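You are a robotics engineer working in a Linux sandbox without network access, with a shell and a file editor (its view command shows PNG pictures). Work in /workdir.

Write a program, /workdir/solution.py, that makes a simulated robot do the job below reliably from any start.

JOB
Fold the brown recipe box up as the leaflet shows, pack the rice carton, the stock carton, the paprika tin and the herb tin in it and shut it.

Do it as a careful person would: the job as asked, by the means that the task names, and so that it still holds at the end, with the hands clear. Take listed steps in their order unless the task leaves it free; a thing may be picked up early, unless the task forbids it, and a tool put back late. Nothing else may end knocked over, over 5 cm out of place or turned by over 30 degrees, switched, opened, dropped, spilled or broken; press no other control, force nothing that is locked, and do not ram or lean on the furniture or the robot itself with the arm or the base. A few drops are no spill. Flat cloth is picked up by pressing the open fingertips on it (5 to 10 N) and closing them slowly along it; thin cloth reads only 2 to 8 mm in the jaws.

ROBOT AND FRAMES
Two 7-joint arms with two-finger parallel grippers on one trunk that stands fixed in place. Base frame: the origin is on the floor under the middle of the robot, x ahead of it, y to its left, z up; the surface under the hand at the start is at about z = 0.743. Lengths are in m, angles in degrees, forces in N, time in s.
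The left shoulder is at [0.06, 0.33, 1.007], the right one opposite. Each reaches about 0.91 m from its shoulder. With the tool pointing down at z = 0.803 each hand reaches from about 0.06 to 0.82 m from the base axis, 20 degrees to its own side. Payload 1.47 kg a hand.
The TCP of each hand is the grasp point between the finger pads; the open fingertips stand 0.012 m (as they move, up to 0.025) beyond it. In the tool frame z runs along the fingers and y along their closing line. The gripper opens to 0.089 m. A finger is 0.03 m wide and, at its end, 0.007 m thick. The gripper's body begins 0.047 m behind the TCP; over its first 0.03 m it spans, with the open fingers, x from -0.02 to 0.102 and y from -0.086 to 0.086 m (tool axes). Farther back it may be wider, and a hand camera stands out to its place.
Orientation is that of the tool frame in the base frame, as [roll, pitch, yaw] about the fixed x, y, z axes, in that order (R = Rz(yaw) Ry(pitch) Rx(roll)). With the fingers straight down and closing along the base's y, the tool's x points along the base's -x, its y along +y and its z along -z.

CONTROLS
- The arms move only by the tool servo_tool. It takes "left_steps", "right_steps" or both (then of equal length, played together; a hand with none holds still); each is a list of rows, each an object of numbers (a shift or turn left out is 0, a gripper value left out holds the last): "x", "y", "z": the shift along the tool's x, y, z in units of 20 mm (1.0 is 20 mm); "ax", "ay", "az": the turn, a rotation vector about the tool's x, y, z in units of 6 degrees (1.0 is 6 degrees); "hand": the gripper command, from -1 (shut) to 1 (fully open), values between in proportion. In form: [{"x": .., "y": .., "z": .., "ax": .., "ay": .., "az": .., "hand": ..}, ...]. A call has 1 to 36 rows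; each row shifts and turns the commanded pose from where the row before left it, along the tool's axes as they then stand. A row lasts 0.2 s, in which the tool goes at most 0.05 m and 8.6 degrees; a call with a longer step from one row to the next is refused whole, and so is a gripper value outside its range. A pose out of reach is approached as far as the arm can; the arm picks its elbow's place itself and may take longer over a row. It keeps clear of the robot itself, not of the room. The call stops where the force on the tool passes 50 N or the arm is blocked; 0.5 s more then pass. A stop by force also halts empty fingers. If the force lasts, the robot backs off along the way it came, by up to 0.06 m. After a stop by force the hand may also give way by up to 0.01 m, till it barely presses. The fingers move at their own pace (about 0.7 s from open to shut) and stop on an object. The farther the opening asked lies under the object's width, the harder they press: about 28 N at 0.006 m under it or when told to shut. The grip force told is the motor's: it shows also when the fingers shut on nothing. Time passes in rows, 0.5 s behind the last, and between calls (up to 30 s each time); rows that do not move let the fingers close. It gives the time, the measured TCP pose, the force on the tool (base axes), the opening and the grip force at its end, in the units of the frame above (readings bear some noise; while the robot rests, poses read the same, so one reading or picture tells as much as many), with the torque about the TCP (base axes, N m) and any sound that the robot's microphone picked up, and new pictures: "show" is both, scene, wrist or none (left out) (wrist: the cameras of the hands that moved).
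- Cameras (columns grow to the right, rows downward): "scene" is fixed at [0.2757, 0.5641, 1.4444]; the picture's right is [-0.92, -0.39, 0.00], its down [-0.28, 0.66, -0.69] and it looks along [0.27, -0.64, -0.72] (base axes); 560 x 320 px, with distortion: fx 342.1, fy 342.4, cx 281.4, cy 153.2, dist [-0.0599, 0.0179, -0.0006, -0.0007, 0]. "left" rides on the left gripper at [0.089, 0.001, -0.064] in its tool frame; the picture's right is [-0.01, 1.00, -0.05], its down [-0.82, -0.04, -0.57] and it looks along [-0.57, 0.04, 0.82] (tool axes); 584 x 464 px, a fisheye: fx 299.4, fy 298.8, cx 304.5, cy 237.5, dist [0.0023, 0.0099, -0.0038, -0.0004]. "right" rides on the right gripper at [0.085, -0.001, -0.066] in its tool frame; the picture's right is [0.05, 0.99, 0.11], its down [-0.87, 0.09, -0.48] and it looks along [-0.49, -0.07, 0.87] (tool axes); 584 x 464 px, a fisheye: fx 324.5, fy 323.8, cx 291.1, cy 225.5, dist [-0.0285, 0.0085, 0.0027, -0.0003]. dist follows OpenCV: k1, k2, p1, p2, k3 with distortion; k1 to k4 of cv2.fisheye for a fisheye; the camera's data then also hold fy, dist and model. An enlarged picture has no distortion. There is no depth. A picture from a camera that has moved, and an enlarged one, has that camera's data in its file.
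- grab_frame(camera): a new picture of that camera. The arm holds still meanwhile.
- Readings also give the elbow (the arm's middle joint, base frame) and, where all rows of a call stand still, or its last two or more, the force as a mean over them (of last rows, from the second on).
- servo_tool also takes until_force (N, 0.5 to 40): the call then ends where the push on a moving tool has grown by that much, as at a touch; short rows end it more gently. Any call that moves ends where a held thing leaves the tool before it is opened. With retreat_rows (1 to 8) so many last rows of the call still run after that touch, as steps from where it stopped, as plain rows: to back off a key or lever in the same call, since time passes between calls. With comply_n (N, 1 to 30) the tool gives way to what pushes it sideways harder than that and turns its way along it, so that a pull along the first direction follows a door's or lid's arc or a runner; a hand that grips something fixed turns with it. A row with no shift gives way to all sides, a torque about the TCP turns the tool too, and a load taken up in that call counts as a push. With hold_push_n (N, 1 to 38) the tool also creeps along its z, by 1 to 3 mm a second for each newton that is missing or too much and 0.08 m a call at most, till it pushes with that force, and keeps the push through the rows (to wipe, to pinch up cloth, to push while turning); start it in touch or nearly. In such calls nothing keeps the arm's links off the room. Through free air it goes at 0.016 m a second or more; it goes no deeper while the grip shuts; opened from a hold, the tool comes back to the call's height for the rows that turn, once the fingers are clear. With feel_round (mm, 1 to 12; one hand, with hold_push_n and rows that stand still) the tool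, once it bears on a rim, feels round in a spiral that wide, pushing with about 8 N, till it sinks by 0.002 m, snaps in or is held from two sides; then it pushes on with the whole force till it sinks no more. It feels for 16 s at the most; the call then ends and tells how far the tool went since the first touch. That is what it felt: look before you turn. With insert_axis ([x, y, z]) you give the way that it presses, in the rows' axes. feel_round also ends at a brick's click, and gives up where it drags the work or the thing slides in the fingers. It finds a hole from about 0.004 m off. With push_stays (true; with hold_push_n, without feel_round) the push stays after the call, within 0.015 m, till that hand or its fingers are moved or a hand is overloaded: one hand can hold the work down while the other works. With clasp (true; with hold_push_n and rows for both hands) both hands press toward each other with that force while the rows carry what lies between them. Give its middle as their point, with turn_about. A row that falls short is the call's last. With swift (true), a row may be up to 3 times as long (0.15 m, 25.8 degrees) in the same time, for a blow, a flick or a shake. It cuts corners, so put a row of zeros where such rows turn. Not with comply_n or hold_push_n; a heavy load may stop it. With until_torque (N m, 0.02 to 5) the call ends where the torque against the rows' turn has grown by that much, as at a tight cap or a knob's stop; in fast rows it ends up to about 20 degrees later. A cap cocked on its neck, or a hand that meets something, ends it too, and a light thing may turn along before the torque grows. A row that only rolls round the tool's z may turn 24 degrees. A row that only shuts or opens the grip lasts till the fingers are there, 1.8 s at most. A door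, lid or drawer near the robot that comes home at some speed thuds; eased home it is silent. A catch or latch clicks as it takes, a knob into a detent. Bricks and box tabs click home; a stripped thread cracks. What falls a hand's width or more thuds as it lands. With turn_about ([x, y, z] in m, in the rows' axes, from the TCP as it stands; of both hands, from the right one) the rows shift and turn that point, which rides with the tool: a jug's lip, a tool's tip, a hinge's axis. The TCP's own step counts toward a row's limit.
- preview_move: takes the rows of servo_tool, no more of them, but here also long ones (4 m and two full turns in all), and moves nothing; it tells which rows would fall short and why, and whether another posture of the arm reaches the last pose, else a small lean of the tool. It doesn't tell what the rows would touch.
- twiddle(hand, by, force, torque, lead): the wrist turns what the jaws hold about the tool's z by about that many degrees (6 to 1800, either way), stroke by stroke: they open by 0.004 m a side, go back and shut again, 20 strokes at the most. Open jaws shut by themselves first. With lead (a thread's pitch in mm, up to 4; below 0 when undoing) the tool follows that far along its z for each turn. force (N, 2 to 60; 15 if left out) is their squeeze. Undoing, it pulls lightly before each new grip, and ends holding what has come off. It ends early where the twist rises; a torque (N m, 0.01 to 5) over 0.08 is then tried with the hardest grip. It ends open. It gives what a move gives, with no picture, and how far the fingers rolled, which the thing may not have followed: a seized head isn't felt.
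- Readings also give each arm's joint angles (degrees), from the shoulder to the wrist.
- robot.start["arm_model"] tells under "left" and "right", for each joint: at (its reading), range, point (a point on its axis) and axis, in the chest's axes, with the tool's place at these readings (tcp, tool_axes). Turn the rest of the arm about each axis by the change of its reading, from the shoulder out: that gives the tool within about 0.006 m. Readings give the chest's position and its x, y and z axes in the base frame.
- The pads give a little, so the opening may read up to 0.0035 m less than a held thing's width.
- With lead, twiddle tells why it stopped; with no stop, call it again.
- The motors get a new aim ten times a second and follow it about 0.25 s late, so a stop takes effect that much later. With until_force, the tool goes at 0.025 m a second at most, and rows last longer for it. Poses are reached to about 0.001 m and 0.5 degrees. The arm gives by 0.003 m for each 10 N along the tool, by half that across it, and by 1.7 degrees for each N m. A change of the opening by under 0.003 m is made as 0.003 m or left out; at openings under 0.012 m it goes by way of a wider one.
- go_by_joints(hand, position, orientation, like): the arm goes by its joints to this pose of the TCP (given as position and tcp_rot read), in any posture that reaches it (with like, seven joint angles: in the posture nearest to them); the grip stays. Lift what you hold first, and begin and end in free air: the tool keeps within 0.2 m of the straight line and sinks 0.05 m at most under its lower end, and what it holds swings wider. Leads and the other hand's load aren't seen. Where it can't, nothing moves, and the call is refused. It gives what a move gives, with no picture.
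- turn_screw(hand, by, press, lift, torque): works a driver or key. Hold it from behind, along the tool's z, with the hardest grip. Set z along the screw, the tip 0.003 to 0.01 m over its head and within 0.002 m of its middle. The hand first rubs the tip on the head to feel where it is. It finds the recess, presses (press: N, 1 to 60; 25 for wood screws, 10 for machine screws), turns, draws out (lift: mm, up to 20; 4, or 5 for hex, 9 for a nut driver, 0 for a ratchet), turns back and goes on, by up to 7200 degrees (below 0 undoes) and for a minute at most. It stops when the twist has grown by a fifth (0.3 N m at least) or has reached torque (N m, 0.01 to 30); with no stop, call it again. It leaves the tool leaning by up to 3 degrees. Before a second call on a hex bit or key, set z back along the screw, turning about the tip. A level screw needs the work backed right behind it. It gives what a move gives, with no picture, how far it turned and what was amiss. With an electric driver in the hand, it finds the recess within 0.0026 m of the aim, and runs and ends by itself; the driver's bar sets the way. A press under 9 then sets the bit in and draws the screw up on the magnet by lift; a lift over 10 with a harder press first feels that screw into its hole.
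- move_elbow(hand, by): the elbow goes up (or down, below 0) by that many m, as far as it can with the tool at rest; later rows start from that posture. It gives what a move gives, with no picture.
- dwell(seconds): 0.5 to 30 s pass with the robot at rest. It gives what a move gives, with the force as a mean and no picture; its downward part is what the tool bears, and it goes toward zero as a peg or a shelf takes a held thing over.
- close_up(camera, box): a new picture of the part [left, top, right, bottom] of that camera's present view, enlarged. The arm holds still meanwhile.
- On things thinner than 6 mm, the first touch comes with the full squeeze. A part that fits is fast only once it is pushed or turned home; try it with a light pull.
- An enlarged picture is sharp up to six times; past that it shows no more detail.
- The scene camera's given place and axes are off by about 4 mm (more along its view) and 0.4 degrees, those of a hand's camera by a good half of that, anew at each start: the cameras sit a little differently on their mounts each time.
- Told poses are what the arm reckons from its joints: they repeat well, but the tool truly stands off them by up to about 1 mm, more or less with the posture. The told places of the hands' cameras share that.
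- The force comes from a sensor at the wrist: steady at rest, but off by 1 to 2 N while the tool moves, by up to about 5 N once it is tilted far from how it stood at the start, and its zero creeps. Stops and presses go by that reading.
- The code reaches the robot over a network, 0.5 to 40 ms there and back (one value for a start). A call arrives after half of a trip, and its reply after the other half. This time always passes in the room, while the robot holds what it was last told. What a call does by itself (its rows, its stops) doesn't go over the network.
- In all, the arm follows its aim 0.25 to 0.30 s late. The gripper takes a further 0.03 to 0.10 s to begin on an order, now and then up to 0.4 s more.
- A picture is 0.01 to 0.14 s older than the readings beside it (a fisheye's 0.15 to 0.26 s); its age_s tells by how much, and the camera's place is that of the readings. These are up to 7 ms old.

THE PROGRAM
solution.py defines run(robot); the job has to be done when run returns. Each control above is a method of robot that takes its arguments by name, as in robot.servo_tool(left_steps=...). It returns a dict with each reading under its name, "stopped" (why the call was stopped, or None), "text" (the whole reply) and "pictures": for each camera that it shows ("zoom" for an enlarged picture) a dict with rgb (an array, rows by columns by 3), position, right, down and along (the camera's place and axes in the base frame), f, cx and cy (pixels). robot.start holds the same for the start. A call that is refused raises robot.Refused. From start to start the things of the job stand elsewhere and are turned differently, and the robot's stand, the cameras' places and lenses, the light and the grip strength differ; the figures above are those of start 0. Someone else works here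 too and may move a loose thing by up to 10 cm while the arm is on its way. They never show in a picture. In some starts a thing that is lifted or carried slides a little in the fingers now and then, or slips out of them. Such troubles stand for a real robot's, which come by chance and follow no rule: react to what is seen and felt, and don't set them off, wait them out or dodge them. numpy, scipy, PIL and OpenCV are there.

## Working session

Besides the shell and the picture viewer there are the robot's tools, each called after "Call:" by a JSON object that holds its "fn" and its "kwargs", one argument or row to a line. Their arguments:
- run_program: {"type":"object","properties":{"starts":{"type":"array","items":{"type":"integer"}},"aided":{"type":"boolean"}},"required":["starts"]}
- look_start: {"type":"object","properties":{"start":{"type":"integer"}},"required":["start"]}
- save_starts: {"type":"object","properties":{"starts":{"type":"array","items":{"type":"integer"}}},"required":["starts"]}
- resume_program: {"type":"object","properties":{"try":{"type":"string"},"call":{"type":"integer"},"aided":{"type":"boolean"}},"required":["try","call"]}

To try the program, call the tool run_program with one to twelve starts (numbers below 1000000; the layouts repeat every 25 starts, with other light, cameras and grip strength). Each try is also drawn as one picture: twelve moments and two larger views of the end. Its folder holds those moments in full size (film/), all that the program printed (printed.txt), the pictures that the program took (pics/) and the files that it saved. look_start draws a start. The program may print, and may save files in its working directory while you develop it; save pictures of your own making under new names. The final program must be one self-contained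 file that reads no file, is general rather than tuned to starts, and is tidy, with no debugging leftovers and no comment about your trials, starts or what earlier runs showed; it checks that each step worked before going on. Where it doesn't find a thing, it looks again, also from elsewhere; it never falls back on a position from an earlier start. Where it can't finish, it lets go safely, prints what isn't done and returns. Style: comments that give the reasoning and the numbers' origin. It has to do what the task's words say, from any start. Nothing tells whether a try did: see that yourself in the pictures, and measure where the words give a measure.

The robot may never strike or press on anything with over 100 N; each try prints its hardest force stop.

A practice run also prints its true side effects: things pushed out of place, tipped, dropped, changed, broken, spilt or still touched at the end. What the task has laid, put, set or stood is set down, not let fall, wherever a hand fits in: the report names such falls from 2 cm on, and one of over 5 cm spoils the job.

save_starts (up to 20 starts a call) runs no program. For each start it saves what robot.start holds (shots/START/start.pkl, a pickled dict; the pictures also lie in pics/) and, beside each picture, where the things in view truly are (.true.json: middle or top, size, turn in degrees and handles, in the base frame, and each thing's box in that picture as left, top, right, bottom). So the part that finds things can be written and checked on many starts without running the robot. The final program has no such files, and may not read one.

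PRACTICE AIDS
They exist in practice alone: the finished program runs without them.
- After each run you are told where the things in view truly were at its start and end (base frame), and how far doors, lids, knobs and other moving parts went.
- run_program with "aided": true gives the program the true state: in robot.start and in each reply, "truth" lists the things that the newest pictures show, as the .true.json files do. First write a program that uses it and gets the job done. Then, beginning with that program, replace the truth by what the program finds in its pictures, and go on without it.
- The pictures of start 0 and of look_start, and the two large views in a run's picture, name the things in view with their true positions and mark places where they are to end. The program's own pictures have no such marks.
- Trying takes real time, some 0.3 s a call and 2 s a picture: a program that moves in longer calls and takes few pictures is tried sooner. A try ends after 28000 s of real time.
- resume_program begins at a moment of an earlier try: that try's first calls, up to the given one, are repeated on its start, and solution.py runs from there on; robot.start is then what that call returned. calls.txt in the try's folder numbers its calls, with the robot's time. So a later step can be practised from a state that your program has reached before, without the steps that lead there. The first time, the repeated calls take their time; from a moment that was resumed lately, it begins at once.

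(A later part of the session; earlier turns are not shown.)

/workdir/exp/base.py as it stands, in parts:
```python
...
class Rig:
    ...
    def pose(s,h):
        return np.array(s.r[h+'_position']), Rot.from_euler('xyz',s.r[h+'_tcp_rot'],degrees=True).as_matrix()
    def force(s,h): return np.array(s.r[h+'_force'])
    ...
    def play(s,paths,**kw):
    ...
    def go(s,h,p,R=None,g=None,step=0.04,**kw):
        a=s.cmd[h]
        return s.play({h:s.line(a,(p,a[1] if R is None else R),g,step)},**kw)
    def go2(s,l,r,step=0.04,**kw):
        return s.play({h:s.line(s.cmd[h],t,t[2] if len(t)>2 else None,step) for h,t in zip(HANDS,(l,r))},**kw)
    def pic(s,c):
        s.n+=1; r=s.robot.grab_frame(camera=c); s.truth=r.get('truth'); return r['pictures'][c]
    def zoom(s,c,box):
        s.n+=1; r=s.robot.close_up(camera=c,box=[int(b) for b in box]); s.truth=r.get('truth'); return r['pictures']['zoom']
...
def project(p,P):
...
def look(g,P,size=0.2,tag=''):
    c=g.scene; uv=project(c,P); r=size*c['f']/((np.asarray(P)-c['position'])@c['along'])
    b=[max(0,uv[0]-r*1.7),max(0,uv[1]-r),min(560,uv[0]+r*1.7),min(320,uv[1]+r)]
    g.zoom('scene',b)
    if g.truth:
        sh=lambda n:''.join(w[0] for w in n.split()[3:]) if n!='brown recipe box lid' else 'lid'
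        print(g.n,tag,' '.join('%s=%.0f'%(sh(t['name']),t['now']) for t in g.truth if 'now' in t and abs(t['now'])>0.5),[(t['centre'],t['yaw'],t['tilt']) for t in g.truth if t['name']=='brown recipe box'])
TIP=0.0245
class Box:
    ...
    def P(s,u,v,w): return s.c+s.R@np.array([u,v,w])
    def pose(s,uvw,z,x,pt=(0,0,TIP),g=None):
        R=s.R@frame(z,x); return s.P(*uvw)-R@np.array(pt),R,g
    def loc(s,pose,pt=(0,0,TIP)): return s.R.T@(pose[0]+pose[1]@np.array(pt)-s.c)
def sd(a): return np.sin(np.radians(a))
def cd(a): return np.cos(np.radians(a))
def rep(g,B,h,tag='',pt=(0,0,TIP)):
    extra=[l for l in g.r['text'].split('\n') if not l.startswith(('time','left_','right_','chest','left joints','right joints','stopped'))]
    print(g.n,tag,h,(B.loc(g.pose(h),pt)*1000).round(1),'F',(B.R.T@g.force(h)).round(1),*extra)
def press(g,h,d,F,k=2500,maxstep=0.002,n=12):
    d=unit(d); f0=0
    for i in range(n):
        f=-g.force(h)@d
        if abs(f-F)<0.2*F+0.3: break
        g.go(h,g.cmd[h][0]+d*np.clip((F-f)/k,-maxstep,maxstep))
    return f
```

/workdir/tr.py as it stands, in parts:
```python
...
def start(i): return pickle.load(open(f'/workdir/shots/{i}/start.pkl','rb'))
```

Call:
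{"fn": "run_program", "kwargs": {
  "starts": [24],
  "aided": true
}}

```text
start 24: the program ran to its end; ended at 41 s after 26 calls; force stops 0; side effects: gift box is still touched; picture: runs/012_start24/film.png
truly, at the start (base frame, m): brown recipe box middle [0.54, -0.01, 0.74], turned -92.0 degrees; rice carton middle [0.478, 0.331, 0.754], turned -102.0 degrees; brown recipe box inside top [0.544, -0.01, 0.742], turned -92.0 degrees; stock carton middle [0.523, -0.268, 0.751], turned -84.0 degrees; paprika tin middle [0.677, 0.293, 0.753], turned -62.0 degrees; herb tin middle [0.773, -0.233, 0.753], turned -84.0 degrees; brown recipe box right front ear middle [0.437, -0.138, 0.74], turned to -0.0 degrees (shut 90.0, open 0.0); brown recipe box right outer wall middle [0.536, -0.146, 0.74], turned to 0.0 degrees (shut 90.0, open 0.0); brown recipe box right wall top middle [0.534, -0.181, 0.74], turned to 0.0 degrees (shut 90.0, open 0.0); brown recipe box front wall middle [0.44, -0.006, 0.74], turned to 0.0 degrees (shut 90.0, open 0.0); brown recipe box right inner wall middle [0.533, -0.215, 0.74], turned to 0.0 degrees (shut 90.0, open 0.0); brown recipe box right back ear middle [0.634, -0.144, 0.74], turned to 0.0 degrees (shut 90.0, open 0.0); brown recipe box left front ear middle [0.445, 0.125, 0.74], turned to -0.0 degrees (shut 90.0, open 0.0); brown recipe box back wall middle [0.64, -0.013, 0.74], turned to -0.0 degrees (shut 90.0, open 0.0); brown recipe box left inner wall middle [0.546, 0.196, 0.74], turned to 0.0 degrees (shut 90.0, open 0.0); brown recipe box left wall top middle [0.545, 0.161, 0.74], turned to 0.0 degrees (shut 90.0, open 0.0)
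truly, at the end (base frame, m): brown recipe box middle [0.544, -0.009, 0.74], turned -92.0 degrees; rice carton middle [0.478, 0.331, 0.754], turned -102.0 degrees; brown recipe box inside top [0.548, -0.009, 0.742], turned -92.0 degrees; stock carton middle [0.523, -0.268, 0.751], turned -84.0 degrees; paprika tin middle [0.677, 0.293, 0.753], turned -62.0 degrees; herb tin middle [0.773, -0.233, 0.753], turned -84.0 degrees; brown recipe box back wall middle [0.644, -0.012, 0.74], turned to 0.0 degrees (shut 90.0, open 0.0); brown recipe box right outer wall middle [0.539, -0.144, 0.74], turned to 0.0 degrees (shut 90.0, open 0.0); brown recipe box front wall middle [0.444, -0.005, 0.74], turned to 0.3 degrees (shut 90.0, open 0.0); brown recipe box right back ear middle [0.638, -0.144, 0.74], turned to 0.0 degrees (shut 90.0, open 0.0); brown recipe box right wall top middle [0.538, -0.18, 0.74], turned to -0.0 degrees (shut 90.0, open 0.0); brown recipe box left front ear middle [0.45, 0.127, 0.74], turned to 0.0 degrees (shut 90.0, open 0.0); brown recipe box right front ear middle [0.441, -0.136, 0.74], turned to 0.0 degrees (shut 90.0, open 0.0); brown recipe box right inner wall middle [0.537, -0.214, 0.74], turned to -0.0 degrees (shut 90.0, open 0.0); brown recipe box left outer wall middle [0.549, 0.127, 0.74], turned to 0.0 degrees (shut 90.0, open 0.0); brown recipe box lid middle [0.743, -0.016, 0.74], turned to -0.0 degrees (shut 90.0, open 0.0)
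truly, parts that move: brown recipe box right front ear turns from 90 (shut) to 0 (open) degrees: -0 at the start, -0 to -0 on the way, 0 at the end; brown recipe box right outer wall turns from 90 (shut) to 0 (open) degrees: 0 at the start, 0 to 0 on the way, 0 at the end; brown recipe box right wall top turns from 90 (shut) to 0 (open) degrees: 0 at the start, 0 to 0 on the way, -0 at the end; brown recipe box front wall turns from 90 (shut) to 0 (open) degrees: 0 at the start, 0 to 5.5 on the way, 0.3 at the end; brown recipe box right inner wall turns from 90 (shut) to 0 (open) degrees: 0 at the start, 0 to 0 on the way, -0 at the end; brown recipe box right back ear turns from 90 (shut) to 0 (open) degrees: 0 at the start, 0 to 0 on the way, 0 at the end; brown recipe box left front ear turns from 90 (shut) to 0 (open) degrees: -0 at the start, -0 to -0 on the way, 0 at the end; brown recipe box back wall turns from 90 (shut) to 0 (open) degrees: -0 at the start, -0 to -0 on the way, 0 at the end
6 hold right [28.7 21.9  3.4] F [ 5.4 -7.6 23.2]
9 table left [ -40.4 -136.3    0.9] F [-0.3  0.5  1.9]
10 0.002 left [ -40.  -131.2    0.7] F [-1.  -1.2  1.4]
11 0.004 left [ -40.1 -129.8    0.7] F [-1.2 -3.3  1.3]
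12 0.005 left [ -40.1 -129.4    0.8] F [-1.2 -3.5  1.2]
12  right [28.4 23.   3.4] F [ 4.  -5.3 21.7]
14 pre left [ -40.7 -128.1    0.7] F [-2.8 -5.8  2.3]
0.05535451669146638
15 3 left [ -40.5 -127.2    2.5] F [-0.8 -4.1 -0.8]
16  fw=2 [([0.544, -0.009, 0.74], -92.0, 0)]
17 8 left [ -40.6 -126.5    6.8] F [-1.3 -4.6 -1.6]
18  fw=6 [([0.544, -0.009, 0.74], -92.0, 0)]
19 15 left [ -39.5 -122.    15.2] F [-0.1 -0.   0. ]
20   [([0.544, -0.009, 0.74], -92.0, 0)]
21 30 left [ -39.8 -117.    29. ] F [-0.1  0.1  0. ]
22   [([0.544, -0.009, 0.74], -92.0, 0)]
22  right [28.7 24.8  3.5] F [ 3.  -2.6 20.5]
24   [([0.544, -0.009, 0.74], -92.0, 0)]
26   [([0.544, -0.009, 0.74], -92.0, 0)]
```

```bash
cd /workdir && cat >> exp/base.py <<'E'
def angles(g,P,size=0.1):
    c=g.scene; uv=project(c,P); r=size*c['f']/((np.asarray(P)-c['position'])@c['along'])
    g.zoom('scene',[max(0,uv[0]-r*1.7),max(0,uv[1]-r),min(560,uv[0]+r*1.7),min(320,uv[1]+r)])
    sh=lambda n:''.join(w[0] for w in n.split()[3:]) if n!='brown recipe box lid' else 'lid'
    return {sh(t['name']):t['now'] for t in g.truth if 'now' in t}
E
cat > exp/e6.py <<'E'
def run(robot):
    g=Rig(robot); g.scene=robot.start['pictures']['scene']; B=Box(robot.start['truth'],0.063)
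    L,W,H=B.L,B.W,B.H
    hz=[-sd(25),0,-cd(25)]
    g.go2(B.pose((-0.1,-W/2-H-0.02,0.15),[0,0,-1],[0,-1,0],g=0.0),B.pose((0.05,0.02,0.15),hz,[0,-1,0],g=0))
    g.go('right',*B.pose((0.03,0.05,0.005),hz,[0,-1,0]),step=0.02)
    press(g,'right',[0,0,-1],5,maxstep=0.008)
    g.go('right',g.cmd['right'][0]+[-0.05,0.02,0],step=0.01)
    press(g,'right',[0,0,-1],22,maxstep=0.008); rep(g,B,'right','hold')
    look(g,B.P(0,-0.08,0.03),0.1); B=Box(g.truth,H)
    z=[0,cd(40),-sd(40)]; x=[0,-1,0]; pt=(-0.015,0,TIP-0.001)
    ps=lambda v,w:B.pose((-0.03,v,w),z,x,pt)
    g.go('left',*ps(-W/2-H-0.01,0.05)); g.go('left',*ps(-W/2-H-0.01,-0.015))
    r=0.052
    arc=lambda a:ps(-W/2-r*cd(a)-0.0015*sd(a),0.0015+r*sd(a))
    a0=-15; g.go('left',*arc(a0))
    for a in (-5,0,5,10,15,20,30,45,40,35,30,20,45,60,75,90,85,80,70,60,45,90,110,130,120,110,100,80,60):
        g.play({'left':[arc(b) for b in np.linspace(a0,a,int(abs(a-a0)/5)+2)[1:]]}); a0=a
        F=B.R.T@g.force('left'); p=B.loc(g.pose('left'),pt); A=angles(g,B.P(0,-0.08,0.03)).get('fw',np.nan)
        print(a,'fw',A,'F',F.round(1),'Fn %.2f'%(-F[1]*sd(A)-F[2]*cd(A)))
    g.r=robot.dwell(seconds=25); g.n+=1; look(g,B.P(0,-0.08,0.03),0.1)
    g.r=robot.dwell(seconds=25); g.n+=1; look(g,B.P(0,-0.08,0.03),0.1)
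E
cat exp/base.py exp/e6.py > solution.py
```

```text
(no output)
```

Call:
{"fn": "run_program", "kwargs": {
  "starts": [24],
  "aided": true
}}

```text
start 24: the program ran to its end; ended at 102 s after 73 calls; force stops 0; side effects: gift box is still touched; picture: runs/013_start24/film.png
truly, at the start (base frame, m): brown recipe box middle [0.54, -0.01, 0.74], turned -92.0 degrees; rice carton middle [0.478, 0.331, 0.754], turned -102.0 degrees; brown recipe box inside top [0.544, -0.01, 0.742], turned -92.0 degrees; stock carton middle [0.523, -0.268, 0.751], turned -84.0 degrees; paprika tin middle [0.677, 0.293, 0.753], turned -62.0 degrees; herb tin middle [0.773, -0.233, 0.753], turned -84.0 degrees; brown recipe box right front ear middle [0.437, -0.138, 0.74], turned to -0.0 degrees (shut 90.0, open 0.0); brown recipe box right outer wall middle [0.536, -0.146, 0.74], turned to 0.0 degrees (shut 90.0, open 0.0); brown recipe box right wall top middle [0.534, -0.181, 0.74], turned to 0.0 degrees (shut 90.0, open 0.0); brown recipe box front wall middle [0.44, -0.006, 0.74], turned to 0.0 degrees (shut 90.0, open 0.0); brown recipe box right inner wall middle [0.533, -0.215, 0.74], turned to 0.0 degrees (shut 90.0, open 0.0); brown recipe box right back ear middle [0.634, -0.144, 0.74], turned to 0.0 degrees (shut 90.0, open 0.0); brown recipe box left front ear middle [0.445, 0.125, 0.74], turned to -0.0 degrees (shut 90.0, open 0.0); brown recipe box back wall middle [0.64, -0.013, 0.74], turned to -0.0 degrees (shut 90.0, open 0.0); brown recipe box left inner wall middle [0.546, 0.196, 0.74], turned to 0.0 degrees (shut 90.0, open 0.0); brown recipe box left wall top middle [0.545, 0.161, 0.74], turned to 0.0 degrees (shut 90.0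, open 0.0)
truly, at the end (base frame, m): brown recipe box middle [0.508, 0.011, 0.74], turned -95.0 degrees; rice carton middle [0.478, 0.331, 0.754], turned -102.0 degrees; brown recipe box inside top [0.513, 0.01, 0.742], turned -95.0 degrees; stock carton middle [0.522, -0.269, 0.751], turned -83.0 degrees; paprika tin middle [0.677, 0.293, 0.753], turned -62.0 degrees; herb tin middle [0.773, -0.233, 0.753], turned -84.0 degrees; brown recipe box front wall middle [0.427, 0.017, 0.769], turned to 64.9 degrees (shut 90.0, open 0.0); brown recipe box back wall middle [0.608, 0.002, 0.74], turned to 0.0 degrees (shut 90.0, open 0.0); brown recipe box right outer wall middle [0.497, -0.125, 0.74], turned to 0.1 degrees (shut 90.0, open 0.0); brown recipe box right back ear middle [0.596, -0.129, 0.74], turned to 0.0 degrees (shut 90.0, open 0.0); brown recipe box left front ear middle [0.438, 0.148, 0.768], turned to 0.0 degrees (shut 90.0, open 0.0); brown recipe box right wall top middle [0.494, -0.16, 0.74], turned to -0.0 degrees (shut 90.0, open 0.0); brown recipe box right front ear middle [0.416, -0.114, 0.768], turned to 0.0 degrees (shut 90.0, open 0.0); brown recipe box lid middle [0.706, -0.006, 0.74], turned to -0.0 degrees (shut 90.0, open 0.0); brown recipe box right inner wall middle [0.491, -0.194, 0.74], turned to -0.0 degrees (shut 90.0, open 0.0); brown recipe box left outer wall middle [0.52, 0.146, 0.74], turned to 0.2 degrees (shut 90.0, open 0.0)
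truly, parts that move: brown recipe box right front ear turns from 90 (shut) to 0 (open) degrees: -0 at the start, -0 to -0 on the way, 0 at the end; brown recipe box right outer wall turns from 90 (shut) to 0 (open) degrees: 0 at the start, 0 to 0.2 on the way, 0.1 at the end; brown recipe box right wall top turns from 90 (shut) to 0 (open) degrees: 0 at the start, 0 to 0 on the way, -0 at the end; brown recipe box front wall turns from 90 (shut) to 0 (open) degrees: 0 at the start, 0 to 127.7 on the way, 64.9 at the end; brown recipe box right inner wall turns from 90 (shut) to 0 (open) degrees: 0 at the start, 0 to 0 on the way, -0 at the end; brown recipe box right back ear turns from 90 (shut) to 0 (open) degrees: 0 at the start, 0 to 0 on the way, 0 at the end; brown recipe box left front ear turns from 90 (shut) to 0 (open) degrees: -0 at the start, -0 to -0 on the way, 0 at the end; brown recipe box back wall turns from 90 (shut) to 0 (open) degrees: -0 at the start, -0 to 1.1 on the way, 0 at the end
7 hold right [11.7  2.1  3.5] F [ 6.2 -4.4 20.1]
8   [([0.506, 0.009, 0.74], -94.0, 0)]
-5 fw 5.0 F [-0.8 -0.9 -0.8] Fn 0.87
0 fw 8.6 F [-1.7 -1.7 -1.2] Fn 1.44
5 fw 11.0 F [-2.2 -1.8 -2.5] Fn 2.79
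10 fw 13.8 F [-2.6 -2.3 -3. ] Fn 3.46
15 fw 15.7 F [-2.6 -2.1 -3.5] Fn 3.93
20 fw 19.9 F [-2.4 -2.3 -3.5] Fn 4.07
30 fw 27.7 F [-2.1 -1.8 -3.4] Fn 3.87
45 fw 39.5 F [-2.3 -3.  -3.4] Fn 4.51
40 fw 38.5 F [-2.  -0.7 -2.7] Fn 2.57
35 fw 34.8 F [-1.1 -0.5 -1.8] Fn 1.75
30 fw 31.0 F [-1.9 -1.2 -0.8] Fn 1.32
20 fw 23.0 F [-1.1 -0.8  0.1] Fn 0.21
45 fw 41.0 F [-1.7 -2.9 -2.7] Fn 3.96
60 fw 55.3 F [-2.2 -4.2 -1.4] Fn 4.22
75 fw 70.7 F [-2.6 -4.5  0.6] Fn 4.04
90 fw 86.3 F [-1.6 -4.   1.3] Fn 3.93
85 fw 82.0 F [-1.4 -2.6  0.1] Fn 2.57
80 fw 77.3 F [-1.9 -2.2  0.1] Fn 2.16
70 fw 67.2 F [-2.2 -1.6  0. ] Fn 1.44
60 fw 56.9 F [-1.  -0.5  0.7] Fn 0.01
45 fw 43.6 F [-1.2  0.1  0.8] Fn -0.66
90 fw 86.7 F [-1.8 -3.7  2.3] Fn 3.60
110 fw 107.2 F [-1.4 -2.5  4.5] Fn 3.72
130 fw 127.7 F [ 0.  -2.1  3.6] Fn 3.86
120 fw 118.2 F [-1.8 -1.4  2.9] Fn 2.63
110 fw 107.0 F [-1.2 -1.8  1.1] Fn 2.03
100 fw 97.0 F [-1.9 -1.1  0.6] Fn 1.20
80 fw 77.4 F [-1.1 -0.3  0.4] Fn 0.18
60 fw 64.9 F [-0.9  0.3  0.7] Fn -0.60
71  fw=65 [([0.508, 0.01, 0.74], -95.0, 0)]
73  fw=65 [([0.508, 0.011, 0.74], -95.0, 0)]
```

```bash
cd /workdir && cat > exp/e7.py <<'E'
def run(robot):
    g=Rig(robot); g.scene=g.pic('scene'); B=Box(g.truth,0.063)
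    L,W,H=B.L,B.W,B.H
    hz=[-sd(25),0,-cd(25)]
    g.r=robot.servo_tool(left_steps=[{}]);g.cmd['right']=g.pose('right')
    g.go('right',g.cmd['right'][0]+[0,0,0.02])
    g.go('right',*B.pose((0.05,0.03,0.005),hz,[0,-1,0]),step=0.02)
    press(g,'right',[0,0,-1],22,maxstep=0.008); rep(g,B,'right','hold')
    x=[0,-1,0]; pt=(-0.015,0,TIP-0.001)
    r=0.052
    def arc(a):
        e=40+max(0,a-125)*0.8
        return B.pose((-0.04,-W/2-r*cd(a)-0.0015*sd(a),0.0015+r*sd(a)-0.0015*cd(a)),[0,cd(e),-sd(e)],x,pt)
    a0=60; g.go('left',*arc(a0))
    for a in (100,100,100,100,100,55,128,55,128,128,128,128,55,150,60,165,60,172,140,110,60):
        g.play({'left':[arc(b) for b in np.linspace(a0,a,int(abs(a-a0)/8)+2 if a!=a0 else 36)[1:]]}); a0=a
        F=B.R.T@g.force('left'); p=B.loc(g.pose('left'),pt); A=angles(g,B.P(0,-0.08,0.03)).get('fw',np.nan)
        print(a,'fw',A,'F',F.round(1),'Fn %.2f'%(-F[1]*sd(A)-F[2]*cd(A)),g.r['time_s'])
    g.r=robot.dwell(seconds=25); g.n+=1; look(g,B.P(0,-0.08,0.03),0.1)
E
cat exp/base.py exp/e7.py > solution.py
```

```text
(no output)
```

Call:
{"fn": "resume_program", "kwargs": {
  "try": "013_start24",
  "call": 69,
  "aided": true
}}

```text
start 24: the program ran to its end; ended at 169 s after 50 calls; force stops 0; side effects: gift box is still touched; picture: runs/014_start24/film.png
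truly, at the start (base frame, m): brown recipe box middle [0.54, -0.01, 0.74], turned -92.0 degrees; rice carton middle [0.478, 0.331, 0.754], turned -102.0 degrees; brown recipe box inside top [0.544, -0.01, 0.742], turned -92.0 degrees; stock carton middle [0.523, -0.268, 0.751], turned -84.0 degrees; paprika tin middle [0.677, 0.293, 0.753], turned -62.0 degrees; herb tin middle [0.773, -0.233, 0.753], turned -84.0 degrees; brown recipe box right front ear middle [0.437, -0.138, 0.74], turned to -0.0 degrees (shut 90.0, open 0.0); brown recipe box right outer wall middle [0.536, -0.146, 0.74], turned to 0.0 degrees (shut 90.0, open 0.0); brown recipe box right wall top middle [0.534, -0.181, 0.74], turned to 0.0 degrees (shut 90.0, open 0.0); brown recipe box front wall middle [0.44, -0.006, 0.74], turned to 0.0 degrees (shut 90.0, open 0.0); brown recipe box right inner wall middle [0.533, -0.215, 0.74], turned to 0.0 degrees (shut 90.0, open 0.0); brown recipe box right back ear middle [0.634, -0.144, 0.74], turned to 0.0 degrees (shut 90.0, open 0.0); brown recipe box left front ear middle [0.445, 0.125, 0.74], turned to -0.0 degrees (shut 90.0, open 0.0); brown recipe box back wall middle [0.64, -0.013, 0.74], turned to -0.0 degrees (shut 90.0, open 0.0); brown recipe box left inner wall middle [0.546, 0.196, 0.74], turned to 0.0 degrees (shut 90.0, open 0.0); brown recipe box left wall top middle [0.545, 0.161, 0.74], turned to 0.0 degrees (shut 90.0, open 0.0)
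truly, at the end (base frame, m): brown recipe box middle [0.514, 0.0, 0.74], turned -98.0 degrees; rice carton middle [0.478, 0.331, 0.754], turned -102.0 degrees; brown recipe box inside top [0.518, -0.001, 0.742], turned -98.0 degrees; stock carton middle [0.522, -0.269, 0.751], turned -83.0 degrees; paprika tin middle [0.677, 0.293, 0.753], turned -62.0 degrees; herb tin middle [0.773, -0.233, 0.753], turned -84.0 degrees; brown recipe box front wall middle [0.445, 0.01, 0.772], turned to 87.8 degrees (shut 90.0, open 0.0); brown recipe box back wall middle [0.614, -0.015, 0.74], turned to 0.0 degrees (shut 90.0, open 0.0); brown recipe box right outer wall middle [0.495, -0.135, 0.74], turned to 0.2 degrees (shut 90.0, open 0.0); brown recipe box left front ear middle [0.446, 0.137, 0.77], turned to -34.4 degrees (shut 90.0, open 0.0); brown recipe box right back ear middle [0.593, -0.145, 0.74], turned to 0.2 degrees (shut 90.0, open 0.0); brown recipe box right wall top middle [0.49, -0.17, 0.74], turned to 0.0 degrees (shut 90.0, open 0.0); brown recipe box right front ear middle [0.41, -0.113, 0.77], turned to -34.4 degrees (shut 90.0, open 0.0); brown recipe box right inner wall middle [0.485, -0.204, 0.741], turned to 0.0 degrees (shut 90.0, open 0.0); brown recipe box left outer wall middle [0.534, 0.134, 0.74], turned to 0.3 degrees (shut 90.0, open 0.0); brown recipe box lid middle [0.711, -0.029, 0.74], turned to -0.0 degrees (shut 90.0, open 0.0)
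truly, parts that move: brown recipe box right front ear turns from 90 (shut) to 0 (open) degrees: -0 at the start, -73.3 to -0 on the way, -34.4 at the end; brown recipe box right outer wall turns from 90 (shut) to 0 (open) degrees: 0 at the start, 0 to 0.2 on the way, 0.2 at the end; brown recipe box right wall top turns from 90 (shut) to 0 (open) degrees: 0 at the start, 0 to 0 on the way, 0 at the end; brown recipe box front wall turns from 90 (shut) to 0 (open) degrees: 0 at the start, 0 to 160 on the way, 87.8 at the end; brown recipe box right inner wall turns from 90 (shut) to 0 (open) degrees: 0 at the start, 0 to 0 on the way, 0 at the end; brown recipe box right back ear turns from 90 (shut) to 0 (open) degrees: 0 at the start, 0 to 0.2 on the way, 0.2 at the end; brown recipe box left front ear turns from 90 (shut) to 0 (open) degrees: -0 at the start, -73.3 to -0 on the way, -34.4 at the end; brown recipe box back wall turns from 90 (shut) to 0 (open) degrees: -0 at the start, -0 to 1.1 on the way, 0 at the end
4 hold right [46.9 28.1  3.5] F [-3.  -1.5 18.4]
100 fw 103.8 F [-0.6 -2.3 -0.1] Fn 2.17 56.5
100 fw 103.6 F [-1.3 -1.8  0.2] Fn 1.82 64.1
100 fw 103.6 F [-1.1 -1.7  0.1] Fn 1.67 71.7
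100 fw 103.5 F [-1.  -1.5  0.3] Fn 1.52 79.3
100 fw 103.4 F [-1.  -1.5  0.4] Fn 1.54 86.9
55 fw 64.9 F [-1.3  0.4  0.7] Fn -0.65 88.7
128 fw 130.5 F [-0.9 -3.3  1.7] Fn 3.61 91.3
55 fw 68.3 F [-1.1  0.2  0.8] Fn -0.48 94.0
128 fw 129.4 F [-1.2 -4.2  0.5] Fn 3.58 96.6
128 fw 129.5 F [-1.9 -3.4  0.8] Fn 3.12 104.2
128 fw 129.5 F [-1.8 -3.1  0.8] Fn 2.88 111.8
128 fw 129.5 F [-1.7 -2.9  0.6] Fn 2.58 119.4
55 fw 76.3 F [-1.1  0.1  0.6] Fn -0.24 122.0
150 fw 143.7 F [-2.8 -9.1 10.8] Fn 14.08 125.0
60 fw 79.6 F [-1.2  0.2  0.8] Fn -0.34 128.0
165 fw 151.2 F [ -3.5 -10.7  20.4] Fn 23.05 131.4
60 fw 83.7 F [-1.   0.2  0.7] Fn -0.29 134.9
172 fw 160.0 F [-2.2 -7.2 14.7] Fn 16.28 138.6
140 fw 131.8 F [-1.7 -1.1  1.3] Fn 1.65 140.2
110 fw 99.7 F [-1.3 -0.3  0.6] Fn 0.41 141.6
60 fw 87.8 F [-1.2  0.2  0.6] Fn -0.22 143.6
49  fw=88 lfe=-34 rfe=-34 [([0.514, 0.0, 0.74], -98.0, 0)]
```

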